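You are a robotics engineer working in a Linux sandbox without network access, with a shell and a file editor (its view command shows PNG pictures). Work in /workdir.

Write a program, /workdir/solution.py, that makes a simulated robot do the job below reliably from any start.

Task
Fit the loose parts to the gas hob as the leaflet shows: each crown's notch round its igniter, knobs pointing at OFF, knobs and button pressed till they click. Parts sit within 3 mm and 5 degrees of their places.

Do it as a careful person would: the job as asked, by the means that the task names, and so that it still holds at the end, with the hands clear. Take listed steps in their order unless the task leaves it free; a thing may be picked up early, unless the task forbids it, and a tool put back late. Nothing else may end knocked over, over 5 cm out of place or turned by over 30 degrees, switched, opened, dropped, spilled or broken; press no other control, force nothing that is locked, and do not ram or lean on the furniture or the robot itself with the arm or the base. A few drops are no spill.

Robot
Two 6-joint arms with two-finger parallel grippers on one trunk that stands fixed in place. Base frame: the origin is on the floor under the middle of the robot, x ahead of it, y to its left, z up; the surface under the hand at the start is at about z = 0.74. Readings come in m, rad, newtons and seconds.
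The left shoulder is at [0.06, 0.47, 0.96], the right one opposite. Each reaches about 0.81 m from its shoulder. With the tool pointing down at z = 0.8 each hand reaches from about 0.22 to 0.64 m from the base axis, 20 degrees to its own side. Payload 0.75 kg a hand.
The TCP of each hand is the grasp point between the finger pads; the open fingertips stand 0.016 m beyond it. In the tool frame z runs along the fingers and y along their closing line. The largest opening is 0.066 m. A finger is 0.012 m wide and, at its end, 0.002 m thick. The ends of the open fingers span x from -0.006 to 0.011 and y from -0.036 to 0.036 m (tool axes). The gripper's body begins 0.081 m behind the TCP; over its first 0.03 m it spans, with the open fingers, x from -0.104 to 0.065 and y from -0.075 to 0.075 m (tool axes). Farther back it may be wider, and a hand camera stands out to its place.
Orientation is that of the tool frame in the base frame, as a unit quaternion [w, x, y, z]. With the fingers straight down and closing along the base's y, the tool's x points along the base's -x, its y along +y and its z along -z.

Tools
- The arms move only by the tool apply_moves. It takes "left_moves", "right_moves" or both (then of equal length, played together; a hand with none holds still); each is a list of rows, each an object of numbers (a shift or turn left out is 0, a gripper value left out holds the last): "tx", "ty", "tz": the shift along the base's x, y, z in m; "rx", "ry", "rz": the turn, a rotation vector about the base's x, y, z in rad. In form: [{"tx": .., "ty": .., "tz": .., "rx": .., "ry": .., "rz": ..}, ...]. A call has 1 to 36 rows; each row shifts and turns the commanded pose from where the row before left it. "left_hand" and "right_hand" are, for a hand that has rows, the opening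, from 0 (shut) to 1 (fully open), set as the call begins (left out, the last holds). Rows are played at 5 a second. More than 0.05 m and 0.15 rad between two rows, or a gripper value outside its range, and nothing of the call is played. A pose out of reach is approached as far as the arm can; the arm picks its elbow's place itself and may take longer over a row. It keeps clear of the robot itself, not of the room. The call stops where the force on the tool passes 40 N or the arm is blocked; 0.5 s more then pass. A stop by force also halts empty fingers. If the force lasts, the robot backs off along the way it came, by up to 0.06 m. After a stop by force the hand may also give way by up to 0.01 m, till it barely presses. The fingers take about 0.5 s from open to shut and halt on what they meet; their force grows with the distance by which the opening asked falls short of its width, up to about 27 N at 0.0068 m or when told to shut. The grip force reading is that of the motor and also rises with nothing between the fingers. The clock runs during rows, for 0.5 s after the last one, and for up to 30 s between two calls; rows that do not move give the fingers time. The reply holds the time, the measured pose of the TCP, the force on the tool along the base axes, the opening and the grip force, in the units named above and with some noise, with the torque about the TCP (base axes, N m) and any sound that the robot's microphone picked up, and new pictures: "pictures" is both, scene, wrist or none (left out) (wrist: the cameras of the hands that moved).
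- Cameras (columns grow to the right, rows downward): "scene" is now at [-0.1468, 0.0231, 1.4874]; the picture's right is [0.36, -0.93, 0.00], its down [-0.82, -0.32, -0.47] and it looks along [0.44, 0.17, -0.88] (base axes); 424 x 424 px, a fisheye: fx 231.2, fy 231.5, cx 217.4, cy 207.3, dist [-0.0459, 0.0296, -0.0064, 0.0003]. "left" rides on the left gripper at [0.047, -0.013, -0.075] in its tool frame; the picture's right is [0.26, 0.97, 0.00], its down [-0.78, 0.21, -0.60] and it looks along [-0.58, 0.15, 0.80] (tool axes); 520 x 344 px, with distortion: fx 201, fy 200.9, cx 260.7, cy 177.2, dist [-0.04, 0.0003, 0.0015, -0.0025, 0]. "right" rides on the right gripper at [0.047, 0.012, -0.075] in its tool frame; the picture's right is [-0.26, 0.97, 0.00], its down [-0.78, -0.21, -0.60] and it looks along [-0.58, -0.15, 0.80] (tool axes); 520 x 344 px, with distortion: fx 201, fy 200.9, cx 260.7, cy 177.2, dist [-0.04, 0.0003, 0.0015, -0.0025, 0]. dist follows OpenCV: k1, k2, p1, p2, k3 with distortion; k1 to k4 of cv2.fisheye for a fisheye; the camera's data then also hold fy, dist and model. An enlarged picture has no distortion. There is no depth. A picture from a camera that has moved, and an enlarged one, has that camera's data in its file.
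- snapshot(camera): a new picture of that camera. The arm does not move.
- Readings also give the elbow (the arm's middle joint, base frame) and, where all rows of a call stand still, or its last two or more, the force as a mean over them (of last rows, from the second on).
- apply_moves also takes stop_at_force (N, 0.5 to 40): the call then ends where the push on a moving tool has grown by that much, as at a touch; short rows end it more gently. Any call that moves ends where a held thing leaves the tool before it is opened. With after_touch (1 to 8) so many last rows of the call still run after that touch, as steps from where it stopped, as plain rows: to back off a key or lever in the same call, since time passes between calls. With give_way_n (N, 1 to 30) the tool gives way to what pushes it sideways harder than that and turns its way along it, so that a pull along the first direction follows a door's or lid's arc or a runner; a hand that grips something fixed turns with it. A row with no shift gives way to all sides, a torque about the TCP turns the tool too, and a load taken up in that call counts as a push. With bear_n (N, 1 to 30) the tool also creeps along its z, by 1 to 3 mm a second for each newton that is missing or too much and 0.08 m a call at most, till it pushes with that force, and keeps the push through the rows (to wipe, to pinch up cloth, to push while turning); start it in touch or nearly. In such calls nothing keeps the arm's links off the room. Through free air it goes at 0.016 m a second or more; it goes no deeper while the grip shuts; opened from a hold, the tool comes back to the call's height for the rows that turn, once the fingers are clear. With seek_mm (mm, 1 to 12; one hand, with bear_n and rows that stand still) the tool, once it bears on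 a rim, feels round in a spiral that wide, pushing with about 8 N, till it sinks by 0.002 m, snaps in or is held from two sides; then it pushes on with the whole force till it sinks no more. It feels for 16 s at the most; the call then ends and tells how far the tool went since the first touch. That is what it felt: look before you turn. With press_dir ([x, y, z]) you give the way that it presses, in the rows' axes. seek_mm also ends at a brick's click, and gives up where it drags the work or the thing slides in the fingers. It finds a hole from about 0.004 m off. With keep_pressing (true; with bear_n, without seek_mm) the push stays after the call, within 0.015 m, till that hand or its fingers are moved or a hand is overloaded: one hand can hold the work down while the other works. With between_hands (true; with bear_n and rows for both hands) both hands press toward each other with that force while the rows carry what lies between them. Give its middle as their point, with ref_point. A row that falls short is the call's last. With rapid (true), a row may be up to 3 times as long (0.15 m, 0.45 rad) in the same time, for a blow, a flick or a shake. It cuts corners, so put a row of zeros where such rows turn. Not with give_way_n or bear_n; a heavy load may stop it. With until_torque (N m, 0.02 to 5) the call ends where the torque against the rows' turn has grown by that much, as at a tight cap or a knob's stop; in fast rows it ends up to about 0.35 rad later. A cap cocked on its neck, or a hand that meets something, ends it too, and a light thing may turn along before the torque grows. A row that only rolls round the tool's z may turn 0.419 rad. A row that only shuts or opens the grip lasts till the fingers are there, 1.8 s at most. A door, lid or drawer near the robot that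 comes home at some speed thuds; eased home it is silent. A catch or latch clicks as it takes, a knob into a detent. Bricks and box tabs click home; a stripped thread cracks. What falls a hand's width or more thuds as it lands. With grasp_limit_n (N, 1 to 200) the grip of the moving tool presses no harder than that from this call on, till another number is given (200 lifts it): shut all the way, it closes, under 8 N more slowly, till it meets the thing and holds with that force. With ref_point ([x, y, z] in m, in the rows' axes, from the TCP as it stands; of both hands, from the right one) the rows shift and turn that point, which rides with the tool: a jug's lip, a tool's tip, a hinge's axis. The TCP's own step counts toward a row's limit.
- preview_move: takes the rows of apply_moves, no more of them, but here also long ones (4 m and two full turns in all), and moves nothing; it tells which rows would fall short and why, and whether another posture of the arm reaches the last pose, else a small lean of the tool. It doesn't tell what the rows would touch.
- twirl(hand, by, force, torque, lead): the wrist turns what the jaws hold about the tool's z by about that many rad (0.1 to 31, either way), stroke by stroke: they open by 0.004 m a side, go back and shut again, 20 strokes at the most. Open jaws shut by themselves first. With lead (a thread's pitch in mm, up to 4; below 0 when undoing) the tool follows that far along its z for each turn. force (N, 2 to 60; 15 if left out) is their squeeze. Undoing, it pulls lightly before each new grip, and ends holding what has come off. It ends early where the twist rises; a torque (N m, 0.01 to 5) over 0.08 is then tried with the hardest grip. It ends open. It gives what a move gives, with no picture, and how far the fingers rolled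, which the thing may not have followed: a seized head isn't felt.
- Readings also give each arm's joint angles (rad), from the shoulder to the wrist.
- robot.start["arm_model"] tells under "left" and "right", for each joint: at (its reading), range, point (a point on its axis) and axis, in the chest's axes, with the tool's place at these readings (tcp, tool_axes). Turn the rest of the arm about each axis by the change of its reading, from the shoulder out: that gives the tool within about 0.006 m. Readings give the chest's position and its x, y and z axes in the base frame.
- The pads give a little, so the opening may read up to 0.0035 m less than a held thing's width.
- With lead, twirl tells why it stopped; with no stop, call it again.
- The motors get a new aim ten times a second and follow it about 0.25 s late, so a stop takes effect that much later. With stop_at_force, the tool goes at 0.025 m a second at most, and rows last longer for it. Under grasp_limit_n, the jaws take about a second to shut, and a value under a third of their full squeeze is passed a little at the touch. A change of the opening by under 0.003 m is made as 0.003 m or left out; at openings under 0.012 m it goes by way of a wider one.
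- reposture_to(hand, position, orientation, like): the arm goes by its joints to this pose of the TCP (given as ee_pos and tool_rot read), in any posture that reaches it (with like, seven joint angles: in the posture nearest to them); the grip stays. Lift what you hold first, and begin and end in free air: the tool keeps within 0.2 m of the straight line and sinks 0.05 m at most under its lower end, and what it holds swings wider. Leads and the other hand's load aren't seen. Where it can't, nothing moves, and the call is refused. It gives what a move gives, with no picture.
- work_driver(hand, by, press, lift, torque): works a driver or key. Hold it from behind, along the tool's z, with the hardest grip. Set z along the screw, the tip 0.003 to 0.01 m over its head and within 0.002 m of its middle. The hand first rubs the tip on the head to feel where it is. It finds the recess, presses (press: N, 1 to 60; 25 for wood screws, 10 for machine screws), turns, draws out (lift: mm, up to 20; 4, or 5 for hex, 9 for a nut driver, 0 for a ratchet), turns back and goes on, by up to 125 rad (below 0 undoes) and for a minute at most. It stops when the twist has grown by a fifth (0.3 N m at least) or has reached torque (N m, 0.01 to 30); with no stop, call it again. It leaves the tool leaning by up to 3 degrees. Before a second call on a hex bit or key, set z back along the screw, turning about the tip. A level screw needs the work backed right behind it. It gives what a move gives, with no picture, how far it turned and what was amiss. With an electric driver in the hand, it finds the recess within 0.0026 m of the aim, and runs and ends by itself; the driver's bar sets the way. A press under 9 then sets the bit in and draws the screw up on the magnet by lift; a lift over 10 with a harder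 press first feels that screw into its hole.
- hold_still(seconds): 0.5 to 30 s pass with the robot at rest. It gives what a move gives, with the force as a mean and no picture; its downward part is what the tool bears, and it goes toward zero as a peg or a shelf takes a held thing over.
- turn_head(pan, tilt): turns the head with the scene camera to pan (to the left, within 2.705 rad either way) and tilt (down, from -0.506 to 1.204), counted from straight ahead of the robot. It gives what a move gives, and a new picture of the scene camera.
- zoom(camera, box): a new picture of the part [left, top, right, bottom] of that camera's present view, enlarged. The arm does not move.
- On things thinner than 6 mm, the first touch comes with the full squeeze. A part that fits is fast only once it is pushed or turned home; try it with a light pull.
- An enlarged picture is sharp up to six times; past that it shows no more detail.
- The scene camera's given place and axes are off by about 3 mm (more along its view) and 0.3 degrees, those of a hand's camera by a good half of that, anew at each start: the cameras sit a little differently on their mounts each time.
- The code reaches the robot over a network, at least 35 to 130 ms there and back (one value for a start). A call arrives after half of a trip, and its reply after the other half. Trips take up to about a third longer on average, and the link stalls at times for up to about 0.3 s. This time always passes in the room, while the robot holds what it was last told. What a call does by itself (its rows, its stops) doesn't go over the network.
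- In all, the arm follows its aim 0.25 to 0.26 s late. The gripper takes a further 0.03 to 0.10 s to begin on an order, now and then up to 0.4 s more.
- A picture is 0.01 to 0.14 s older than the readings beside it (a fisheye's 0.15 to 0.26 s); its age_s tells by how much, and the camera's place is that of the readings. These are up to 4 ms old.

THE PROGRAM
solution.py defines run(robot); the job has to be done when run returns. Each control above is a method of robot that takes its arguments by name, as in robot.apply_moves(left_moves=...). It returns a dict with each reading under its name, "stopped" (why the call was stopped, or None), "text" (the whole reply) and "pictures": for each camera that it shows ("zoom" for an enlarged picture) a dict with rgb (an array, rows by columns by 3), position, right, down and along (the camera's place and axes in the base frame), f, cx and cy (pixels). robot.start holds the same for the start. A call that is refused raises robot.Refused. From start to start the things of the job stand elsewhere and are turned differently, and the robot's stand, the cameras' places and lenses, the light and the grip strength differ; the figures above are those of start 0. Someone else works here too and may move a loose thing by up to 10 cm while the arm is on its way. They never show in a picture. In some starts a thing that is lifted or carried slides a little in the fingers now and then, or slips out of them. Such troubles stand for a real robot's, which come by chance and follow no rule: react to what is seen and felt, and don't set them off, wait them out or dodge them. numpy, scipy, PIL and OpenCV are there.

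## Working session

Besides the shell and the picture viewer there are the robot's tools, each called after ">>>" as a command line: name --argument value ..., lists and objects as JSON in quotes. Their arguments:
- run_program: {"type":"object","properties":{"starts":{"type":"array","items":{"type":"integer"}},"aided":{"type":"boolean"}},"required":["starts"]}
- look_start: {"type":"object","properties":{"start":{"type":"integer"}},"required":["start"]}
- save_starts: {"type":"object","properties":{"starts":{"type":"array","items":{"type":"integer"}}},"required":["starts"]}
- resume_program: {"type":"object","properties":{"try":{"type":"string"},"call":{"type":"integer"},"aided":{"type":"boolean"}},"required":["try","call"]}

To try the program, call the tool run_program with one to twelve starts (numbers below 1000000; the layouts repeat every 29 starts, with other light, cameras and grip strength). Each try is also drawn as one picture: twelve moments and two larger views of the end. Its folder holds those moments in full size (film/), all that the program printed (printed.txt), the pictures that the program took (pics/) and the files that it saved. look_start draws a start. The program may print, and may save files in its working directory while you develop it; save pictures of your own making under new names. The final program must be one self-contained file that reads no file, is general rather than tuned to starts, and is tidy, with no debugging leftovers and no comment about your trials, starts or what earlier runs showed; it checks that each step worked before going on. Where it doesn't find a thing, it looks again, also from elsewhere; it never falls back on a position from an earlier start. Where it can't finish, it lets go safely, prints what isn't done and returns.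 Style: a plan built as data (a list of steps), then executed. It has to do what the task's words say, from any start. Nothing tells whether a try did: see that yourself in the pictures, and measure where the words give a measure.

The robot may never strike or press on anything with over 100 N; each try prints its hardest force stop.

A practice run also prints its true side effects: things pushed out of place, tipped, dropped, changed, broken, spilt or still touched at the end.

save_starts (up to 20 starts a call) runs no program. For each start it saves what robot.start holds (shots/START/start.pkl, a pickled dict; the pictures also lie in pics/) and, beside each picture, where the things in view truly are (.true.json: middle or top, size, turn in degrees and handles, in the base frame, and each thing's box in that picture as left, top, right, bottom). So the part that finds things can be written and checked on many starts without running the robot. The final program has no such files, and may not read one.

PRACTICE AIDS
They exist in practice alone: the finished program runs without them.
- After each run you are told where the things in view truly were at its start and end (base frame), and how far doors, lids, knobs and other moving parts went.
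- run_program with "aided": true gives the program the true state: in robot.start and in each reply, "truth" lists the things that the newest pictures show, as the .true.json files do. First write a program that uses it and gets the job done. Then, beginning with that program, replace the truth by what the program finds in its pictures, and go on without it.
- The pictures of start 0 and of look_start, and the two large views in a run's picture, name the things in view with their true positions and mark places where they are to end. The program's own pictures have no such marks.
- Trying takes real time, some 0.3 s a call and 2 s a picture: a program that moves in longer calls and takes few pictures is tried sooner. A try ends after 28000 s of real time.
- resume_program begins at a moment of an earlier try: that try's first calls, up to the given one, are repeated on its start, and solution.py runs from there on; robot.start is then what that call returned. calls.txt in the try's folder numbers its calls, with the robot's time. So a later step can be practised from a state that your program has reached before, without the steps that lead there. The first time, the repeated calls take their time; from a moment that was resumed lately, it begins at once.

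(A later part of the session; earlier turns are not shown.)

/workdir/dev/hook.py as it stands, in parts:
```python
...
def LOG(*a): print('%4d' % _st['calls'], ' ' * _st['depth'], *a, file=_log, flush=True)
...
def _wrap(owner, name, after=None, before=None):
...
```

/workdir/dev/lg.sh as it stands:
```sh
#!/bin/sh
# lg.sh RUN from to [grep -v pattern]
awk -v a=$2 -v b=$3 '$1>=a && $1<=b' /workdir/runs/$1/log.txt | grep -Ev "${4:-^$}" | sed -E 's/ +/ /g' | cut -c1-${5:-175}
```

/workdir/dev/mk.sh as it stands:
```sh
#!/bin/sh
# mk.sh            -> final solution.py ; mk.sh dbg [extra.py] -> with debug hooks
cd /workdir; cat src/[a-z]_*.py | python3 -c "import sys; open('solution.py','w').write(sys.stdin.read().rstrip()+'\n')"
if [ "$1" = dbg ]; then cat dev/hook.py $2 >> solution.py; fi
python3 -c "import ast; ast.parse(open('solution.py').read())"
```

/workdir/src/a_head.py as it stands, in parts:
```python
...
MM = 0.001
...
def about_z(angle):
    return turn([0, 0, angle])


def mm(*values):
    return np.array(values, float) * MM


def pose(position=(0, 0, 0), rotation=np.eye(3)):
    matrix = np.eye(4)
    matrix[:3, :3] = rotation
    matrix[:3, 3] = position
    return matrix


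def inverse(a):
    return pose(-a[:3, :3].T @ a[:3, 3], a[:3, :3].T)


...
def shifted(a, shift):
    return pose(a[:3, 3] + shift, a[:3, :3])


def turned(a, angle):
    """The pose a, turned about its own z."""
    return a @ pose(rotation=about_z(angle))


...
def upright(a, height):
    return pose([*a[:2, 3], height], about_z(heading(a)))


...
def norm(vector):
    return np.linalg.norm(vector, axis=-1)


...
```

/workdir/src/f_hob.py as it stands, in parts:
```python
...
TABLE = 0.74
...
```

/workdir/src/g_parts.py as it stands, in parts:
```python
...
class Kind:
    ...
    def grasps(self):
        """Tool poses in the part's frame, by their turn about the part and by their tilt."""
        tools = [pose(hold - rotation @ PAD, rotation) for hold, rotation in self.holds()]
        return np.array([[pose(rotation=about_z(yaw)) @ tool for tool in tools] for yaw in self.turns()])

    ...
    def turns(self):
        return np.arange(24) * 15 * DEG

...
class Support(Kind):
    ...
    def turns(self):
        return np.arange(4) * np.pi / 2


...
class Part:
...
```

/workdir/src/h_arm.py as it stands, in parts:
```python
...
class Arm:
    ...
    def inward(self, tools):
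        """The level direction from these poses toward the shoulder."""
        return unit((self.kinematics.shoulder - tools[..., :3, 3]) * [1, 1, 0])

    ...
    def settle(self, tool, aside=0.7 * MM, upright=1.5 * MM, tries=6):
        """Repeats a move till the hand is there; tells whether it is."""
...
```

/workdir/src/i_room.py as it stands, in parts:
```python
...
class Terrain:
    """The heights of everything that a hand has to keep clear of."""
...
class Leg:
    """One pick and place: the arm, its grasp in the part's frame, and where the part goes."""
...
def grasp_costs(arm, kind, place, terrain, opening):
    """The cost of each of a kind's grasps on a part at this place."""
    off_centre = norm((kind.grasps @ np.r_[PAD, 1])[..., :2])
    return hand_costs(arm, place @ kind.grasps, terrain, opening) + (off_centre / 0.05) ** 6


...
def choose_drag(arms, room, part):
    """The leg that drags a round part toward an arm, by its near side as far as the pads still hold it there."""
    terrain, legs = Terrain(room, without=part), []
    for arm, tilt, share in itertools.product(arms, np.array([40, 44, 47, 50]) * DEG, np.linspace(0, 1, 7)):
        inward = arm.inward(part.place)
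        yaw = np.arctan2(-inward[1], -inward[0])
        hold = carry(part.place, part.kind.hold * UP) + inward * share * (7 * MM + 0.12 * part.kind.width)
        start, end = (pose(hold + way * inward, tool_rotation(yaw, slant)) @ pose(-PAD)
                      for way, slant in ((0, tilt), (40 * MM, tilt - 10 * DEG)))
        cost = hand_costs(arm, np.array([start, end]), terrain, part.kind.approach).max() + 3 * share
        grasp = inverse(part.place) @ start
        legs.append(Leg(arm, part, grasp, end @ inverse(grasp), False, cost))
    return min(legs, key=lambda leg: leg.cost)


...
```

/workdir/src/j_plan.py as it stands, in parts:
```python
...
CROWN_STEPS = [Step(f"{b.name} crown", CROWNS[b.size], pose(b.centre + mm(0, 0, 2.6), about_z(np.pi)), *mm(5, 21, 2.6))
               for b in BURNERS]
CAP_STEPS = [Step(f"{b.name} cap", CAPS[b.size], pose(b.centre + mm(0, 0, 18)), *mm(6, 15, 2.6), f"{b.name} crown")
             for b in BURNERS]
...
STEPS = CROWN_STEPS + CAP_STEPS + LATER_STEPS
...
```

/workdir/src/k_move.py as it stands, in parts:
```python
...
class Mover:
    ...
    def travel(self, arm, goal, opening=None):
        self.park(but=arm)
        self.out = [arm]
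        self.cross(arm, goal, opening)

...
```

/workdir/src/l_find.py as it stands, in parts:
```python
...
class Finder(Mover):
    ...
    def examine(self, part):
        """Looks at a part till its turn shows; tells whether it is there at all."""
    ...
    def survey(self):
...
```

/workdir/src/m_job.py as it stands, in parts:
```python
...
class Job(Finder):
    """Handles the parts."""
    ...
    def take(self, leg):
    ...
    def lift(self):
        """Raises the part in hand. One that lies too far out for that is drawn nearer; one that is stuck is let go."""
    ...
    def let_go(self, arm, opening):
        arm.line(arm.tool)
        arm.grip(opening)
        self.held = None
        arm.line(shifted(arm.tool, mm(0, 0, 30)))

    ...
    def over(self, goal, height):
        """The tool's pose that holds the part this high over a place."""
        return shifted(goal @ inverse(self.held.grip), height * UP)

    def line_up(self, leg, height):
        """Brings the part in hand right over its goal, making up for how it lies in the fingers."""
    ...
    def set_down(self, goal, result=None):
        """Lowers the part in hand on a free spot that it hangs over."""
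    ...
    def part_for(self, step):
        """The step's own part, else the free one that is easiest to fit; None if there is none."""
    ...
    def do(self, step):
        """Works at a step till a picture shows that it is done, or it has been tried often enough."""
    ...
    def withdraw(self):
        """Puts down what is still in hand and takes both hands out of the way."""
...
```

```bash
cd /workdir; sh dev/lg.sh 033_start58 660 678 "fit " 200; cat > dev/x_far.py <<'EOF'


def _run(robot):
    job = Job(robot); job.survey(); room = job.room; arm = job.arms[1]
    for step in (CROWN_STEPS[0], CROWN_STEPS[2], CAP_STEPS[0], STEPS[-2], STEPS[-1]):
        try:
            part = job.part_for(step); kind = part.kind
            job.examine(part)
            best = None
            for yaw in np.arange(-0.2, 0.7, 0.05):
                d = about_z(yaw)[:, 0]
                for r in np.arange(0.752, 0.72, -0.002):
                    p = arm.kinematics.shoulder + r * d; p[2] = TABLE
                    room.parts.remove(part); ghost = Part(kind, pose(p), True)
                    leg = choose_drag([arm], room, ghost); room.parts.append(part)
                    if leg.cost < 9: break
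                if leg.cost < 9 and (best is None or leg.cost - 100 * r < best[0]): best = (leg.cost - 100 * r, r, leg, ghost)
            _, r, leg, ghost = best
            near = upright(leg.goal, TABLE); terrain = Terrain(room, without=part)
            pick = grasp_costs(arm, kind, part.place, terrain, kind.approach); there = grasp_costs(arm, kind, near, terrain, kind.release)
            tilt = np.argmin(pick.min(0) + there.min(0)); k = np.argmin(pick[:, tilt]); goal = turned(near, kind.turns()[np.argmin(there[:, tilt])] - kind.turns()[k])
            LOG('FAR', kind.name, r, leg.cost, pick[k, tilt], there[:, tilt].min())
            l = Leg(arm, part, kind.grasps[k, tilt], goal, False, 5)
            job.take(l); job.lift(); job.travel(arm, job.over(goal, 37 * MM)); job.line_up(l, 12 * MM); job.set_down(goal)
            job.examine(part)
            end = leg.goal @ leg.grasp
            job.take(Leg(arm, part, inverse(part.place) @ shifted(end, part.place[:3, 3] - near[:3, 3]), goal, False, 5))
            arm.settle(shifted(ghost.place @ leg.grasp, mm(0, 0, 1) + 2 * MM * arm.inward(near)), 2 * MM, 2 * MM)
            part.place = upright(arm.tool @ job.held.grip, TABLE)
            job.let_go(arm, kind.approach); job.examine(part)
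            LOG('FAR lies at', norm((part.place[:3, 3] - arm.kinematics.shoulder)[:2]))
        except Trouble as e:
            LOG('FAR failed')
        job.do(step)
    job.withdraw()
_wrap(Job, 'drag', None, lambda *a: LOG('ACT drag'))
EOF
sh dev/mk.sh dbg dev/x_far.py
```

```text
 661 settle True [-0.1 -1.1 -0.4 -0.0 -0.3 -0.1] F [ 2. -2. 4.] n 2
 663 MEASURE knob True True at [-137.4 -84.4 800.9] yaw 0.4 tilt 0.1 TRUE [-138.0 -85.0 802.0] yaw 0 tilt 0 ERR [0.6 0.6 -1.1] 0.4
 664 settle True [1.0 1.0 -0.1 -0.3 0.3 -0.2] F [-1. -1. 4.] n 1
 665 grip 0.0 -> 0.0 [-0.1 0.6 -1.4 0.2 0.0 -0.0]
 666 steer [0.1 1.6 -0.1] dz 0.0 F [-2. 3. 1.]
 667 steer [-0.3 0.3 0.0] dz 0.0 F [1. 0. 4.]
 668 steer [-0.1 -1.3 1.7] dz -3.5 F [ 1. -2. 4.]
 669 steer [-0.9 -0.3 0.3] dz -3.5 F [ 1. -1. 4.]
 670 steer [-0.4 -0.1 2.4] dz -3.5 F [-1. 0. 14.]
 671 push 10 [-0.9 -0.2 -0.3 -0.3 0.6 1.5] [-1. 3. 15.]
 672 push 15 [1.1 1.3 -0.3 0.7 -0.5 -1.8] [ 4. -8. 20.]
 673 STOPPED apply_moves stopped in row 6 (left hand): the force on the tool passed its limit at 43 N (the readings are from after the stop); the commanded pose is now the measured one
 673 TEXT heard: snap
 673 push 20 [-0.5 -2.0 -0.4 -1.6 1.1 1.6] [ 2. -3. 1.]
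 674 line [0.6 1.8 -4.5 0.7 0.3 -0.1] F [-1. 0. -7.] n 1
 675 cross left [0.31 0.222 0.882] miss [2.2 -0.9 3.6 0.3 -1.1 0.1]
 677 MEASURE knob True True at [-137.8 -84.7 799.8] yaw 0.3 tilt 0.2 TRUE [-138.0 -85.0 801.0] yaw 0 tilt 0 ERR [0.2 0.3 -1.2] 0.3
 677 CHECK left knob ok [0.2 0.3 -1.0 0.2 0.3] [-138.0 -85.0 801.0] yaw 0 tilt 0 ERR [0.2 0.3 -1.2] 0.3
 677 END left knob True 913s
 677 STEP middle knob
 678 cross left [0.27 0.47 1.08] miss [-1.8 -3.6 8.7 -0.7 -0.4 0.1]
```

>>> run_program --starts '[1,4]' --aided true

```text
start 1: the program ran to its end; ended at 1070 s after 675 calls; force stops 0; side effects: none; picture: runs/034_start1/film.png
truly, at the start (base frame, m): medium burner crown middle [0.521, -0.085, 0.751], turned -103.0 degrees; medium burner cap middle [0.446, -0.358, 0.746], turned -8.0 degrees; pan support middle [0.33, 0.611, 0.763], turned -71.0 degrees; medium burner crown middle [0.303, -0.095, 0.751], turned -159.0 degrees; medium burner cap middle [0.57, -0.255, 0.746], turned -98.0 degrees; pan support middle [0.603, 0.611, 0.763], turned -128.0 degrees; small burner crown middle [0.41, -0.093, 0.751], turned -89.0 degrees; small burner cap middle [0.661, -0.302, 0.746], turned 70.0 degrees; pan support middle [0.423, 0.816, 0.763], turned 93.0 degrees; hob knob middle [0.293, -0.192, 0.752], turned -31.0 degrees; hob knob middle [0.404, -0.175, 0.752], turned 64.0 degrees; hob knob middle [0.485, -0.17, 0.752], turned 91.0 degrees; spark button cap middle [0.363, -0.227, 0.748], turned 14.0 degrees; gas hob middle [0.44, 0.25, 0.773], turned -90.0 degrees
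truly, at the end (base frame, m): medium burner crown middle [0.528, 0.115, 0.798], turned -90.0 degrees; medium burner cap middle [0.676, -0.25, 0.746], turned 133.0 degrees; pan support middle [0.33, 0.611, 0.763], turned -71.0 degrees; medium burner crown middle [0.527, 0.395, 0.798], turned -90.0 degrees; medium burner cap middle [0.526, 0.395, 0.81], turned 52.0 degrees; pan support middle [0.603, 0.611, 0.763], turned -128.0 degrees; small burner crown middle [0.41, -0.093, 0.751], turned -89.0 degrees; small burner cap middle [0.66, -0.305, 0.746], turned 72.0 degrees; pan support middle [0.423, 0.816, 0.763], turned 93.0 degrees; hob knob middle [0.302, 0.055, 0.801], turned -88.0 degrees; hob knob middle [0.404, -0.175, 0.752], turned 64.0 degrees; hob knob middle [0.485, -0.17, 0.752], turned 91.0 degrees; spark button cap middle [0.385, 0.055, 0.797], turned -26.0 degrees; gas hob middle [0.44, 0.25, 0.773], turned -90.0 degrees

start 4: the program crashed; ended at 577 s after 257 calls; force stops 0; side effects: gh crown1 on the floor; picture: runs/034_start4/film.png
truly, at the start (base frame, m): medium burner crown middle [0.697, -0.176, 0.751], turned 15.0 degrees; medium burner cap middle [0.559, -0.311, 0.746], turned -43.0 degrees; pan support middle [0.387, 0.503, 0.763], turned -93.0 degrees; medium burner crown middle [0.456, -0.187, 0.751], turned -168.0 degrees; medium burner cap middle [0.701, -0.3, 0.746], turned -12.0 degrees; pan support middle [0.608, 0.503, 0.763], turned -113.0 degrees; small burner crown middle [0.556, -0.161, 0.751], turned -169.0 degrees; small burner cap middle [0.39, -0.455, 0.746], turned -4.0 degrees; pan support middle [0.57, 0.712, 0.763], turned -91.0 degrees; hob knob middle [0.358, -0.327, 0.752],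 turned -172.0 degrees; hob knob middle [0.367, -0.192, 0.752], turned -126.0 degrees; hob knob middle [0.468, -0.295, 0.752], turned -138.0 degrees; spark button cap middle [0.632, -0.403, 0.748], turned -131.0 degrees; gas hob middle [0.49, 0.15, 0.773], turned -90.0 degrees
truly, at the end (base frame, m): medium burner crown middle [0.577, 0.296, 0.798], turned -90.0 degrees; medium burner cap middle [0.559, -0.311, 0.746], turned -43.0 degrees; pan support middle [0.387, 0.503, 0.763], turned -93.0 degrees; medium burner crown middle [0.771, -0.976, 0.011], turned 18.0 degrees; medium burner cap middle [0.701, -0.3, 0.746], turned -12.0 degrees; pan support middle [0.608, 0.503, 0.763], turned -113.0 degrees; small burner crown middle [0.556, -0.161, 0.751], turned -169.0 degrees; small burner cap middle [0.39, -0.455, 0.746], turned -4.0 degrees; pan support middle [0.57, 0.712, 0.763], turned -91.0 degrees; hob knob middle [0.358, -0.327, 0.752], turned -172.0 degrees; hob knob middle [0.367, -0.192, 0.752], turned -126.0 degrees; hob knob middle [0.468, -0.295, 0.752], turned -138.0 degrees; spark button cap middle [0.632, -0.403, 0.748], turned -131.0 degrees; gas hob middle [0.49, 0.15, 0.773], turned -90.0 degrees; gas hob leaflet middle [0.844, 0.104, 0.873], turned -93.0 degrees
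Traceback (most recent call last):
  File "solution.py", line 2414, in run
    try: _run(robot)
         ~~~~^^^^^^^
  File "solution.py", line 2423, in _run
    part = job.part_for(step); kind = part.kind
                                      ^^^^^^^^^
AttributeError: 'NoneType' object has no attribute 'kind'
```

```bash
cd /workdir; grep -E "FAR|TROUBLE|STOPPED|ACT drag|CRASH|END|tilt (4[0-9]|50) q" runs/034_start*/log.txt | sed -E 's/from .* relay//; s/runs.034_//; s/.log.txt//' | cut -c1-150
```

```text
start1:  37  FAR medium crown 0.748 6.0371677045010665 1.0476518369488517 2.0922020270526147
start1:  37  LEG right medium crown  cost 5.0 tilt 40 q [ 0.69  0.75  1.6   0.77  1.16 -2.25]
start1:  70  LEG right medium crown  cost 5.0 tilt 40 q [ 0.54  1.06  0.97 -0.01  0.48 -0.01]
start1:  92  FAR lies at 0.7433051523281528
start1:  92   ACT drag
start1:  92    LEG right medium crown  cost 5.0 tilt 50 q [ 0.54  1.2   0.77 -0.    0.37 -0.02]
start1: 109   LEG right medium crown  cost 4.8 tilt 40 q [ 0.56  1.11  0.85 -0.12  0.55  0.15]
start1: 179  END rear left crown True 258s
start1: 182  FAR medium crown 0.748 6.037544224326346 1.1004698688557777 2.1570334197943257
start1: 182  LEG right medium crown  cost 5.0 tilt 40 q [ 0.53  0.88  1.33  0.91  0.69 -1.51]
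start1: 217  LEG right medium crown  cost 5.0 tilt 40 q [ 0.64  1.07  0.93 -0.01  0.5  -0.01]
start1: 234  FAR lies at 0.7428468684305564
start1: 234   ACT drag
start1: 234    LEG right medium crown  cost 5.1 tilt 50 q [ 0.64  1.2   0.76  0.    0.37 -0.02]
start1: 250   LEG right medium crown  cost 5.6 tilt 40 q [ 0.67  1.11  0.85 -0.22  0.56  0.29]
start1: 305     STOPPED apply_moves stopped in row 3 (left hand): it sank and bears again, or is held from two sides; the commanded pose is now the me
start1: 313  END rear right crown True 415s
start1: 316  FAR medium cap 0.732 5.9034474776283234 11.183438707817277 2.9767114820012988
start1: 332  TROUBLE the medium cap has slid too far in the fingers
start1: 332  FAR failed
start1: 337    TROUBLE the medium cap is stuck
start1: 340    TROUBLE the medium cap isn't where it was
start1: 408  END rear left cap True 559s
start1: 411  FAR knob 0.74 6.674348734745314 1.1062550654817613 1.9272611852066277
start1: 411  LEG right knob  cost 5.0 tilt 40 q [ 0.51  0.63  1.95  0.84  1.03 -2.48]
start1: 440  LEG right knob  cost 5.0 tilt 40 q [ 0.64  1.05  1.01 -0.01  0.44 -0.02]
start1: 464  FAR lies at 0.7363363722387605
start1: 464   ACT drag
start1: 464    LEG right knob  cost 5.7 tilt 50 q [ 0.64  1.2   0.8   0.01  0.33 -0.03]
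start1: 482   LEG right knob from [171.1 -306.2 -45.5 0.0 0.0 -46.0] to [-138.0 -195.0 3.3 0.0 0.0 0.3] final cost 4.1 tilt 40 q [ 0.61  1.12  0.88  0
start1: 510     STOPPED apply_moves stopped in row 3 (right hand): it sank and bears again, or is held from two sides; the commanded pose is now the m
start1: 536  END right knob True 718s
start1: 539  FAR spark button 0.736 6.206180132978718 1.0538698726314888 1.7731049494912823
start1: 539  LEG right spark button  cost 5.0 tilt 40 q [ 0.36  0.72  1.72  0.69  1.2  -2.44]
start1: 568  LEG right spark button  cost 5.0 tilt 40 q [ 0.44  1.05  1.01 -0.01  0.44 -0.02]
start1: 594  FAR lies at 0.7348722084446573
start1: 594   ACT drag
start1: 594    LEG right spark button  cost 6.2 tilt 50 q [ 0.44  1.2   0.8   0.    0.33 -0.02]
start1: 613   LEG right spark button from [242.8 -427.1 -45.5 -0.0 -0.0 -105.4] to [-55.0 -195.0 3.7 0.0 0.0 -44.7] final cost 3.9 tilt 40 q [ 0.42  1
start1: 673  END spark button True 887s
start4:  35  FAR medium crown 0.746 5.973987676366498 1.052587240466856 2.0609794354986803
start4:  35  LEG right medium crown  cost 5.0 tilt 40 q [ 0.34  0.74  1.65  0.95  0.93 -2.  ]
start4:  66  LEG right medium crown  cost 5.0 tilt 40 q [-0.21  1.08  0.93  0.01  0.46  0.11]
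start4:  69   TROUBLE the medium crown isn't where it was
start4:  69  FAR failed
start4: 190   LEG right medium crown  cost 5.3 tilt 40 q [ 0.4   1.12  0.84  0.18  0.52 -0.14]
start4: 257  END rear left crown True 552s
start4: 257  CRASH Traceback (most recent call last):
```

```bash
cd /workdir; sed -i 's/(40 \* MM, tilt - 10 \* DEG)/(50 * MM, tilt - 10 * DEG)/' src/i_room.py; grep -n "tilt - 10" src/i_room.py; ls runs/033_start58; du -sh runs; df -h . | tail -1; cat >> dev/hook.py <<'EOF'
_wrap(Job, 'drag', None, lambda *a: LOG('ACT drag'))
EOF
sed -i '/^_wrap(Job, .drag/d' dev/x_far.py; cp -r src src_bak6; sh dev/mk.sh dbg
```

```text
258:                      for way, slant in ((0, tilt), (50 * MM, tilt - 10 * DEG)))
calls.txt
film
film.png
fits.pkl
log.txt
pics
printed.txt
scans.pkl
solution.py
7.7G	runs
/dev/vda        252G  9.3G   72G  12% /
```

>>> run_program --starts '[74,75,76,77,78,79,80,81,82,83,84,85]'

```text
start 74: the program ran to its end; ended at 1262 s after 876 calls; force stops 1, the hardest at 45 N; side effects: none; picture: runs/035_start74/film.png
truly, at the start (base frame, m): medium burner crown middle [0.562, 0.047, 0.751], turned 17.0 degrees; medium burner cap middle [0.412, -0.084, 0.746], turned -100.0 degrees; pan support middle [0.322, 0.691, 0.763], turned -84.0 degrees; medium burner crown middle [0.288, 0.012, 0.751], turned -177.0 degrees; medium burner cap middle [0.542, -0.155, 0.746], turned 172.0 degrees; pan support middle [0.601, 0.74, 0.763], turned -161.0 degrees; small burner crown middle [0.507, -0.053, 0.751], turned 91.0 degrees; small burner cap middle [0.415, 0.022, 0.746], turned 150.0 degrees; pan support middle [0.467, 0.941, 0.763], turned -80.0 degrees; hob knob middle [0.281, -0.107, 0.752],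 turned -10.0 degrees; hob knob middle [0.376, -0.162, 0.752], turned -81.0 degrees; hob knob middle [0.519, -0.242, 0.752], turned 178.0 degrees; spark button cap middle [0.31, -0.231, 0.748], turned 157.0 degrees; gas hob middle [0.44, 0.35, 0.773], turned -90.0 degrees
truly, at the end (base frame, m): medium burner crown middle [0.528, 0.214, 0.798], turned -91.0 degrees; medium burner cap middle [0.527, 0.495, 0.81], turned 20.0 degrees; pan support middle [0.529, 0.215, 0.809], turned 180.0 degrees; medium burner crown middle [0.528, 0.495, 0.798], turned -90.0 degrees; medium burner cap middle [0.529, 0.214, 0.81], turned -157.0 degrees; pan support middle [0.351, 0.41, 0.809], turned -90.0 degrees; small burner crown middle [0.352, 0.41, 0.798], turned -90.0 degrees; small burner cap middle [0.352, 0.41, 0.81], turned 30.0 degrees; pan support middle [0.529, 0.494, 0.809], turned -180.0 degrees; hob knob middle [0.302, 0.265, 0.801], turned -91.0 degrees; hob knob middle [0.302, 0.21, 0.801], turned -90.0 degrees; hob knob middle [0.302, 0.155, 0.801], turned -90.0 degrees; spark button cap middle [0.385, 0.155, 0.797], turned 64.0 degrees; gas hob middle [0.44, 0.35, 0.773], turned -90.0 degrees

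start 75: the program ran to its end; ended at 1297 s after 928 calls; force stops 0; side effects: none; picture: runs/035_start75/film.png
truly, at the start (base frame, m): medium burner crown middle [0.57, 0.029, 0.751], turned 36.0 degrees; medium burner cap middle [0.535, -0.212, 0.746], turned 51.0 degrees; pan support middle [0.28, 0.705, 0.763], turned -80.0 degrees; medium burner crown middle [0.345, 0.0, 0.751], turned -103.0 degrees; medium burner cap middle [0.558, -0.088, 0.746], turned 120.0 degrees; pan support middle [0.525, 0.714, 0.763], turned -92.0 degrees; small burner crown middle [0.439, 0.015, 0.751], turned -177.0 degrees; small burner cap middle [0.34, -0.288, 0.746], turned 59.0 degrees; pan support middle [0.452, 0.908, 0.763], turned 138.0 degrees; hob knob middle [0.302, -0.219, 0.752], turned -87.0 degrees; hob knob middle [0.391, -0.086, 0.752], turned -8.0 degrees; hob knob middle [0.315, -0.137, 0.752], turned -155.0 degrees; spark button cap middle [0.237, -0.029, 0.748], turned 109.0 degrees; gas hob middle [0.39, 0.35, 0.773], turned -90.0 degrees; gas hob leaflet middle [0.746, 0.263, 0.873], turned -92.0 degrees
truly, at the end (base frame, m): medium burner crown middle [0.478, 0.214, 0.798], turned -90.0 degrees; medium burner cap middle [0.478, 0.214, 0.81], turned 65.0 degrees; pan support middle [0.302, 0.409, 0.809], turned -180.0 degrees; medium burner crown middle [0.477, 0.495, 0.798], turned -90.0 degrees; medium burner cap middle [0.477, 0.495, 0.81], turned -91.0 degrees; pan support middle [0.479, 0.214, 0.809], turned -180.0 degrees; small burner crown middle [0.301, 0.41, 0.798], turned -90.0 degrees; small burner cap middle [0.302, 0.41, 0.81], turned 28.0 degrees; pan support middle [0.477, 0.495, 0.809], turned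 -180.0 degrees; hob knob middle [0.252, 0.21, 0.801], turned -90.0 degrees; hob knob middle [0.252, 0.155, 0.801], turned -89.0 degrees; hob knob middle [0.252, 0.265, 0.801], turned -90.0 degrees; spark button cap middle [0.335, 0.155, 0.797], turned -131.0 degrees; gas hob middle [0.39, 0.35, 0.773], turned -90.0 degrees

start 76: the program ran to its end; ended at 1171 s after 845 calls; force stops 0; side effects: none; picture: runs/035_start76/film.png
truly, at the start (base frame, m): medium burner crown middle [0.628, 0.075, 0.751], turned 89.0 degrees; medium burner cap middle [0.301, -0.051, 0.746], turned -108.0 degrees; pan support middle [0.308, 0.856, 0.763], turned 166.0 degrees; medium burner crown middle [0.3, 0.06, 0.751], turned 4.0 degrees; medium burner cap middle [0.509, -0.199, 0.746], turned 37.0 degrees; pan support middle [0.572, 0.783, 0.763], turned 101.0 degrees; small burner crown middle [0.473, 0.065, 0.751], turned 128.0 degrees; small burner cap middle [0.497, -0.05, 0.746], turned -39.0 degrees; pan support middle [0.511, 0.979, 0.763], turned 8.0 degrees; hob knob middle [0.382, -0.018, 0.752], turned -12.0 degrees; hob knob middle [0.301, -0.127, 0.752], turned -98.0 degrees; hob knob middle [0.346, -0.194, 0.752], turned -117.0 degrees; spark button cap middle [0.624, -0.182, 0.748], turned -149.0 degrees; gas hob middle [0.44, 0.4, 0.773], turned -90.0 degrees; gas hob leaflet middle [0.778, 0.374, 0.873], turned -81.0 degrees
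truly, at the end (base frame, m): medium burner crown middle [0.529, 0.265, 0.798], turned -91.0 degrees; medium burner cap middle [0.529, 0.545, 0.81], turned -3.0 degrees; pan support middle [0.529, 0.264, 0.809], turned 90.0 degrees; medium burner crown middle [0.529, 0.545, 0.798], turned -90.0 degrees; medium burner cap middle [0.529, 0.265, 0.81], turned 82.0 degrees; pan support middle [0.352, 0.46, 0.809], turned -180.0 degrees; small burner crown middle [0.351, 0.46, 0.798], turned -89.0 degrees; small burner cap middle [0.351, 0.46, 0.81], turned 67.0 degrees; pan support middle [0.529, 0.544, 0.809], turned -90.0 degrees; hob knob middle [0.302, 0.315, 0.801], turned -88.0 degrees; hob knob middle [0.302, 0.26, 0.801], turned -90.0 degrees; hob knob middle [0.302, 0.205, 0.801], turned -91.0 degrees; spark button cap middle [0.385, 0.205, 0.797], turned -65.0 degrees; gas hob middle [0.44, 0.4, 0.773], turned -90.0 degrees

start 77: the program ran to its end; ended at 1206 s after 836 calls; force stops 0; side effects: none; picture: runs/035_start77/film.png
truly, at the start (base frame, m): medium burner crown middle [0.514, -0.036, 0.751], turned 92.0 degrees; medium burner cap middle [0.302, -0.206, 0.746], turned -97.0 degrees; pan support middle [0.296, 0.799, 0.763], turned -70.0 degrees; medium burner crown middle [0.323, -0.022, 0.751], turned -80.0 degrees; medium burner cap middle [0.498, -0.142, 0.746], turned 30.0 degrees; pan support middle [0.551, 0.656, 0.763], turned 145.0 degrees; small burner crown middle [0.43, -0.013, 0.751], turned -85.0 degrees; small burner cap middle [0.554, -0.306, 0.746], turned 27.0 degrees; pan support middle [0.546, 0.852, 0.763], turned 3.0 degrees; hob knob middle [0.326, -0.286, 0.752], turned -73.0 degrees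; hob knob middle [0.379, -0.121, 0.752], turned -172.0 degrees; hob knob middle [0.407, -0.215, 0.752], turned -91.0 degrees; spark button cap middle [0.617, -0.047, 0.748], turned 118.0 degrees; gas hob middle [0.44, 0.3, 0.773], turned -90.0 degrees
truly, at the end (base frame, m): medium burner crown middle [0.528, 0.166, 0.798], turned -90.0 degrees; medium burner cap middle [0.527, 0.166, 0.81], turned -23.0 degrees; pan support middle [0.351, 0.361, 0.809], turned 180.0 degrees; medium burner crown middle [0.527, 0.445, 0.798], turned -90.0 degrees; medium burner cap middle [0.528, 0.445, 0.81], turned 105.0 degrees; pan support middle [0.527, 0.165, 0.809], turned 90.0 degrees; small burner crown middle [0.351, 0.36, 0.798], turned -90.0 degrees; small burner cap middle [0.352, 0.36, 0.81], turned 162.0 degrees; pan support middle [0.527, 0.444, 0.809], turned -90.0 degrees; hob knob middle [0.302, 0.105, 0.801], turned -88.0 degrees; hob knob middle [0.302, 0.16, 0.801], turned -91.0 degrees; hob knob middle [0.302, 0.215, 0.801], turned -90.0 degrees; spark button cap middle [0.385, 0.105, 0.797], turned 163.0 degrees; gas hob middle [0.44, 0.3, 0.773], turned -90.0 degrees

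start 78: the program ran to its end; ended at 1423 s after 969 calls; force stops 0; side effects: none; picture: runs/035_start78/film.png
truly, at the start (base frame, m): medium burner crown middle [0.577, -0.052, 0.751], turned 159.0 degrees; medium burner cap middle [0.521, -0.17, 0.746], turned 57.0 degrees; pan support middle [0.412, 0.632, 0.763], turned -83.0 degrees; medium burner crown middle [0.365, -0.075, 0.751], turned -153.0 degrees; medium burner cap middle [0.591, -0.33, 0.746], turned 171.0 degrees; pan support middle [0.646, 0.61, 0.763], turned 72.0 degrees; small burner crown middle [0.465, -0.04, 0.751], turned -97.0 degrees; small burner cap middle [0.406, -0.201, 0.746], turned -14.0 degrees; pan support middle [0.522, 0.828, 0.763], turned -27.0 degrees; hob knob middle [0.333, -0.165, 0.752], turned -145.0 degrees; hob knob middle [0.305, -0.23, 0.752], turned 86.0 degrees; hob knob middle [0.493, -0.297, 0.752], turned -31.0 degrees; spark button cap middle [0.662, -0.228, 0.748], turned 128.0 degrees; gas hob middle [0.49, 0.25, 0.773], turned -90.0 degrees
truly, at the end (base frame, m): medium burner crown middle [0.578, 0.115, 0.798], turned -90.0 degrees; medium burner cap middle [0.577, 0.115, 0.81], turned 58.0 degrees; pan support middle [0.402, 0.31, 0.809], turned 180.0 degrees; medium burner crown middle [0.578, 0.395, 0.798], turned -90.0 degrees; medium burner cap middle [0.577, 0.395, 0.81], turned -144.0 degrees; pan support middle [0.578, 0.394, 0.809], turned 0.0 degrees; small burner crown middle [0.402, 0.31, 0.798], turned -90.0 degrees; small burner cap middle [0.401, 0.31, 0.81], turned 46.0 degrees; pan support middle [0.578, 0.115, 0.809], turned -90.0 degrees; hob knob middle [0.352, 0.165, 0.801], turned -88.0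 degrees; hob knob middle [0.352, 0.055, 0.801], turned -90.0 degrees; hob knob middle [0.352, 0.11, 0.801], turned -90.0 degrees; spark button cap middle [0.435, 0.055, 0.797], turned 172.0 degrees

start 79: the program ran to its end; ended at 1508 s after 964 calls; force stops 0; side effects: none; picture: runs/035_start79/film.png
truly, at the start (base frame, m): medium burner crown middle [0.565, 0.032, 0.751], turned -97.0 degrees; medium burner cap middle [0.36, -0.07, 0.746], turned -93.0 degrees; pan support middle [0.401, 0.708, 0.763], turned -95.0 degrees; medium burner crown middle [0.31, 0.03, 0.751], turned -140.0 degrees; medium burner cap middle [0.678, -0.142, 0.746], turned 154.0 degrees; pan support middle [0.581, 0.7, 0.763], turned -84.0 degrees; small burner crown middle [0.47, -0.016, 0.751], turned -91.0 degrees; small burner cap middle [0.478, -0.107, 0.746], turned -107.0 degrees; pan support middle [0.608, 0.911, 0.763], turned -40.0 degrees; hob knob middle [0.278, -0.167, 0.752], turned -122.0 degrees; hob knob middle [0.371, -0.276, 0.752], turned 47.0 degrees; hob knob middle [0.382, -0.182, 0.752], turned -173.0 degrees; spark button cap middle [0.432, -0.162, 0.748], turned -6.0 degrees; gas hob middle [0.44, 0.35, 0.773], turned -90.0 degrees
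truly, at the end (base frame, m): medium burner crown middle [0.528, 0.215, 0.798], turned -89.0 degrees; medium burner cap middle [0.53, 0.496, 0.81], turned -94.0 degrees; pan support middle [0.527, 0.214, 0.809], turned 180.0 degrees; medium burner crown middle [0.529, 0.496, 0.798], turned -90.0 degrees; medium burner cap middle [0.528, 0.215, 0.81], turned -72.0 degrees; pan support middle [0.352, 0.409, 0.809], turned -180.0 degrees; small burner crown middle [0.351, 0.41, 0.798], turned -89.0 degrees; small burner cap middle [0.351, 0.41, 0.81], turned -46.0 degrees; pan support middle [0.528, 0.494, 0.809], turned -90.0 degrees; hob knob middle [0.302, 0.21, 0.801], turned -90.0 degrees; hob knob middle [0.302, 0.155, 0.801], turned -90.0 degrees; hob knob middle [0.302, 0.265, 0.801], turned -90.0 degrees; spark button cap middle [0.385, 0.155, 0.797], turned 8.0 degrees; gas hob middle [0.44, 0.35, 0.773], turned -90.0 degrees

start 80: the program ran to its end; ended at 1492 s after 999 calls; force stops 0; side effects: none; picture: runs/035_start80/film.png
truly, at the start (base frame, m): medium burner crown middle [0.604, -0.082, 0.751], turned 178.0 degrees; medium burner cap middle [0.49, -0.367, 0.746], turned -99.0 degrees; pan support middle [0.42, 0.595, 0.763], turned -73.0 degrees; medium burner crown middle [0.337, -0.095, 0.751], turned 124.0 degrees; medium burner cap middle [0.638, -0.179, 0.746], turned -18.0 degrees; pan support middle [0.674, 0.658, 0.763], turned -112.0 degrees; small burner crown middle [0.471, -0.046, 0.751], turned -23.0 degrees; small burner cap middle [0.483, -0.136, 0.746], turned -160.0 degrees; pan support middle [0.462, 0.783, 0.763], turned 176.0 degrees; hob knob middle [0.371, -0.219, 0.752], turned 20.0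 degrees; hob knob middle [0.387, -0.35, 0.752], turned -43.0 degrees; hob knob middle [0.542, -0.241, 0.752], turned -8.0 degrees; spark button cap middle [0.313, -0.205, 0.748], turned 105.0 degrees; gas hob middle [0.49, 0.25, 0.773], turned -90.0 degrees
truly, at the end (base frame, m): medium burner crown middle [0.577, 0.115, 0.798], turned -90.0 degrees; medium burner cap middle [0.577, 0.396, 0.81], turned -23.0 degrees; pan support middle [0.401, 0.31, 0.809], turned -180.0 degrees; medium burner crown middle [0.577, 0.396, 0.798], turned -90.0 degrees; medium burner cap middle [0.576, 0.116, 0.81], turned -47.0 degrees; pan support middle [0.577, 0.394, 0.809], turned 180.0 degrees; small burner crown middle [0.402, 0.31, 0.798], turned -91.0 degrees; small burner cap middle [0.402, 0.31, 0.81], turned -10.0 degrees; pan support middle [0.578, 0.115, 0.809], turned 90.0 degrees; hob knob middle [0.352, 0.165, 0.801], turned -89.0 degrees; hob knob middle [0.352, 0.11, 0.801], turned -90.0 degrees; hob knob middle [0.352, 0.055, 0.801], turned -87.0 degrees; spark button cap middle [0.435, 0.055, 0.797], turned 163.0 degrees; gas hob middle [0.49, 0.25, 0.773], turned -90.0 degrees

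start 81: the program ran to its end; ended at 1394 s after 887 calls; force stops 0; side effects: none; picture: runs/035_start81/film.png
truly, at the start (base frame, m): medium burner crown middle [0.627, -0.145, 0.751], turned -99.0 degrees; medium burner cap middle [0.418, -0.222, 0.746], turned -5.0 degrees; pan support middle [0.322, 0.571, 0.763], turned -82.0 degrees; medium burner crown middle [0.32, -0.163, 0.751], turned -170.0 degrees; medium burner cap middle [0.609, -0.412, 0.746], turned 123.0 degrees; pan support middle [0.503, 0.599, 0.763], turned -86.0 degrees; small burner crown middle [0.507, -0.115, 0.751], turned -50.0 degrees; small burner cap middle [0.443, -0.321, 0.746], turned 22.0 degrees; pan support middle [0.449, 0.779, 0.763], turned 166.0 degrees; hob knob middle [0.409, -0.147, 0.752], turned 125.0 degrees; hob knob middle [0.403, -0.415, 0.752], turned -139.0 degrees; hob knob middle [0.332, -0.268, 0.752], turned -76.0 degrees; spark button cap middle [0.541, -0.29, 0.748], turned -162.0 degrees; gas hob middle [0.44, 0.2, 0.773], turned -90.0 degrees
truly, at the end (base frame, m): medium burner crown middle [0.527, 0.065, 0.798], turned -90.0 degrees; medium burner cap middle [0.527, 0.065, 0.81], turned 70.0 degrees; pan support middle [0.528, 0.344, 0.809], turned 180.0 degrees; medium burner crown middle [0.528, 0.345, 0.798], turned -90.0 degrees; medium burner cap middle [0.528, 0.345, 0.81], turned -177.0 degrees; pan support middle [0.351, 0.26, 0.809], turned 180.0 degrees; small burner crown middle [0.351, 0.26, 0.798], turned -90.0 degrees; small burner cap middle [0.351, 0.26, 0.81], turned 124.0 degrees; pan support middle [0.529, 0.064, 0.809], turned 0.0 degrees; hob knob middle [0.302, 0.115, 0.801], turned -88.0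 degrees; hob knob middle [0.302, 0.005, 0.801], turned -90.0 degrees; hob knob middle [0.302, 0.06, 0.801], turned -90.0 degrees; spark button cap middle [0.385, 0.005, 0.797], turned -72.0 degrees

start 82: the program ran to its end; ended at 1374 s after 897 calls; force stops 0; side effects: none; picture: runs/035_start82/film.png
truly, at the start (base frame, m): medium burner crown middle [0.577, -0.065, 0.751], turned -80.0 degrees; medium burner cap middle [0.525, -0.199, 0.746], turned 154.0 degrees; pan support middle [0.381, 0.602, 0.763], turned -88.0 degrees; medium burner crown middle [0.363, -0.096, 0.751], turned -84.0 degrees; medium burner cap middle [0.687, -0.148, 0.746], turned -123.0 degrees; pan support middle [0.66, 0.614, 0.763], turned -91.0 degrees; small burner crown middle [0.454, -0.044, 0.751], turned -98.0 degrees; small burner cap middle [0.579, -0.322, 0.746], turned 26.0 degrees; pan support middle [0.457, 0.824, 0.763], turned -71.0 degrees; hob knob middle [0.378, -0.283, 0.752], turned 64.0 degrees; hob knob middle [0.355, -0.198, 0.752], turned 96.0 degrees; hob knob middle [0.416, -0.218, 0.752], turned 12.0 degrees; spark button cap middle [0.458, -0.357, 0.748], turned 59.0 degrees; gas hob middle [0.49, 0.25, 0.773], turned -90.0 degrees
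truly, at the end (base frame, m): medium burner crown middle [0.578, 0.115, 0.798], turned -90.0 degrees; medium burner cap middle [0.576, 0.396, 0.81], turned -101.0 degrees; pan support middle [0.401, 0.311, 0.809], turned 180.0 degrees; medium burner crown middle [0.577, 0.395, 0.798], turned -90.0 degrees; medium burner cap middle [0.577, 0.115, 0.81], turned 29.0 degrees; pan support middle [0.577, 0.394, 0.809], turned 180.0 degrees; small burner crown middle [0.401, 0.31, 0.798], turned -90.0 degrees; small burner cap middle [0.4, 0.31, 0.81], turned 103.0 degrees; pan support middle [0.579, 0.115, 0.809], turned -180.0 degrees; hob knob middle [0.352, 0.055, 0.801], turned -91.0 degrees; hob knob middle [0.352, 0.165, 0.801], turned -91.0 degrees; hob knob middle [0.352, 0.11, 0.801], turned -89.0 degrees; spark button cap middle [0.435, 0.055, 0.797], turned 135.0 degrees

start 83: the program ran to its end; ended at 1111 s after 835 calls; force stops 1, the hardest at 44 N; side effects: none; picture: runs/035_start83/film.png
truly, at the start (base frame, m): medium burner crown middle [0.524, 0.038, 0.751], turned -172.0 degrees; medium burner cap middle [0.395, -0.08, 0.746], turned 83.0 degrees; pan support middle [0.343, 0.703, 0.763], turned -99.0 degrees; medium burner crown middle [0.292, 0.039, 0.751], turned -142.0 degrees; medium burner cap middle [0.584, -0.144, 0.746], turned 122.0 degrees; pan support middle [0.648, 0.71, 0.763], turned -173.0 degrees; small burner crown middle [0.399, 0.013, 0.751], turned -94.0 degrees; small burner cap middle [0.327, -0.254, 0.746], turned -173.0 degrees; pan support middle [0.348, 0.928, 0.763], turned -4.0 degrees; hob knob middle [0.307, -0.059, 0.752], turned 25.0 degrees; hob knob middle [0.299, -0.123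, 0.752], turned -136.0 degrees; hob knob middle [0.472, -0.201, 0.752], turned -122.0 degrees; spark button cap middle [0.486, -0.287, 0.748], turned -149.0 degrees; gas hob middle [0.44, 0.35, 0.773], turned -90.0 degrees
truly, at the end (base frame, m): medium burner crown middle [0.528, 0.216, 0.798], turned -90.0 degrees; medium burner cap middle [0.53, 0.495, 0.81], turned 174.0 degrees; pan support middle [0.351, 0.411, 0.809], turned 180.0 degrees; medium burner crown middle [0.529, 0.495, 0.798], turned -90.0 degrees; medium burner cap middle [0.528, 0.215, 0.81], turned -179.0 degrees; pan support middle [0.528, 0.496, 0.809], turned -180.0 degrees; small burner crown middle [0.353, 0.41, 0.798], turned -90.0 degrees; small burner cap middle [0.353, 0.41, 0.81], turned 142.0 degrees; pan support middle [0.527, 0.215, 0.809], turned -90.0 degrees; hob knob middle [0.302, 0.265, 0.801], turned -89.0 degrees; hob knob middle [0.302, 0.21, 0.801], turned -90.0 degrees; hob knob middle [0.302, 0.155, 0.801], turned -90.0 degrees; spark button cap middle [0.385, 0.155, 0.797], turned -121.0 degrees; gas hob middle [0.44, 0.35, 0.773], turned -90.0 degrees

start 84: the program ran to its end; ended at 1406 s after 999 calls; force stops 0; side effects: none; picture: runs/035_start84/film.png
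truly, at the start (base frame, m): medium burner crown middle [0.63, -0.096, 0.751], turned -5.0 degrees; medium burner cap middle [0.625, -0.194, 0.746], turned 177.0 degrees; pan support middle [0.337, 0.64, 0.763], turned -94.0 degrees; medium burner crown middle [0.308, -0.014, 0.751], turned -142.0 degrees; medium burner cap middle [0.485, -0.114, 0.746], turned -58.0 degrees; pan support middle [0.531, 0.709, 0.763], turned 102.0 degrees; small burner crown middle [0.413, -0.006, 0.751], turned -74.0 degrees; small burner cap middle [0.513, 0.006, 0.746], turned 159.0 degrees; pan support middle [0.328, 0.837, 0.763], turned 168.0 degrees; hob knob middle [0.391, -0.22, 0.752], turned -109.0 degrees; hob knob middle [0.353, -0.121, 0.752], turned -27.0 degrees; hob knob middle [0.474, -0.216, 0.752], turned 169.0 degrees; spark button cap middle [0.372, -0.269, 0.748], turned 98.0 degrees; gas hob middle [0.44, 0.3, 0.773], turned -90.0 degrees
truly, at the end (base frame, m): medium burner crown middle [0.527, 0.165, 0.798], turned -90.0 degrees; medium burner cap middle [0.527, 0.445, 0.81], turned -4.0 degrees; pan support middle [0.351, 0.359, 0.809], turned -180.0 degrees; medium burner crown middle [0.527, 0.444, 0.798], turned -90.0 degrees; medium burner cap middle [0.526, 0.165, 0.81], turned -92.0 degrees; pan support middle [0.528, 0.444, 0.809], turned 0.0 degrees; small burner crown middle [0.351, 0.36, 0.798], turned -89.0 degrees; small burner cap middle [0.351, 0.359, 0.81], turned -75.0 degrees; pan support middle [0.527, 0.164, 0.809], turned 90.0 degrees; hob knob middle [0.302, 0.16, 0.801], turned -90.0 degrees; hob knob middle [0.302, 0.215, 0.801], turned -90.0 degrees; hob knob middle [0.302, 0.105, 0.801], turned -92.0 degrees; spark button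 cap middle [0.385, 0.105, 0.797], turned 117.0 degrees; gas hob middle [0.44, 0.3, 0.773], turned -90.0 degrees

start 85: the program ran to its end; ended at 1178 s after 857 calls; force stops 0; side effects: none; picture: runs/035_start85/film.png
truly, at the start (base frame, m): medium burner crown middle [0.545, -0.005, 0.751], turned -61.0 degrees; medium burner cap middle [0.606, -0.241, 0.746], turned 91.0 degrees; pan support middle [0.308, 0.674, 0.763], turned -83.0 degrees; medium burner crown middle [0.288, -0.005, 0.751], turned -149.0 degrees; medium burner cap middle [0.475, -0.139, 0.746], turned -135.0 degrees; pan support middle [0.626, 0.655, 0.763], turned -72.0 degrees; small burner crown middle [0.393, 0.005, 0.751], turned -66.0 degrees; small burner cap middle [0.363, -0.123, 0.746], turned -55.0 degrees; pan support middle [0.336, 0.869, 0.763], turned 150.0 degrees; hob knob middle [0.278, -0.162, 0.752], turned 50.0 degrees; hob knob middle [0.307, -0.228, 0.752], turned -109.0 degrees; hob knob middle [0.524, -0.267, 0.752], turned -63.0 degrees; spark button cap middle [0.638, -0.119, 0.748], turned -40.0 degrees; gas hob middle [0.44, 0.3, 0.773], turned -90.0 degrees
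truly, at the end (base frame, m): medium burner crown middle [0.528, 0.165, 0.798], turned -90.0 degrees; medium burner cap middle [0.528, 0.165, 0.81], turned -103.0 degrees; pan support middle [0.351, 0.359, 0.809], turned -180.0 degrees; medium burner crown middle [0.528, 0.446, 0.798], turned -90.0 degrees; medium burner cap middle [0.527, 0.446, 0.81], turned -29.0 degrees; pan support middle [0.527, 0.444, 0.809], turned 180.0 degrees; small burner crown middle [0.353, 0.359, 0.798], turned -90.0 degrees; small burner cap middle [0.353, 0.359, 0.81], turned 5.0 degrees; pan support middle [0.527, 0.164, 0.809], turned 0.0 degrees; hob knob middle [0.302, 0.105, 0.801], turned -89.0 degrees; hob knob middle [0.302, 0.16, 0.801], turned -90.0 degrees; hob knob middle [0.302, 0.215, 0.801], turned -90.0 degrees; spark button cap middle [0.385, 0.105, 0.797], turned -12.0 degrees; gas hob middle [0.44, 0.3, 0.773], turned -90.0 degrees
```

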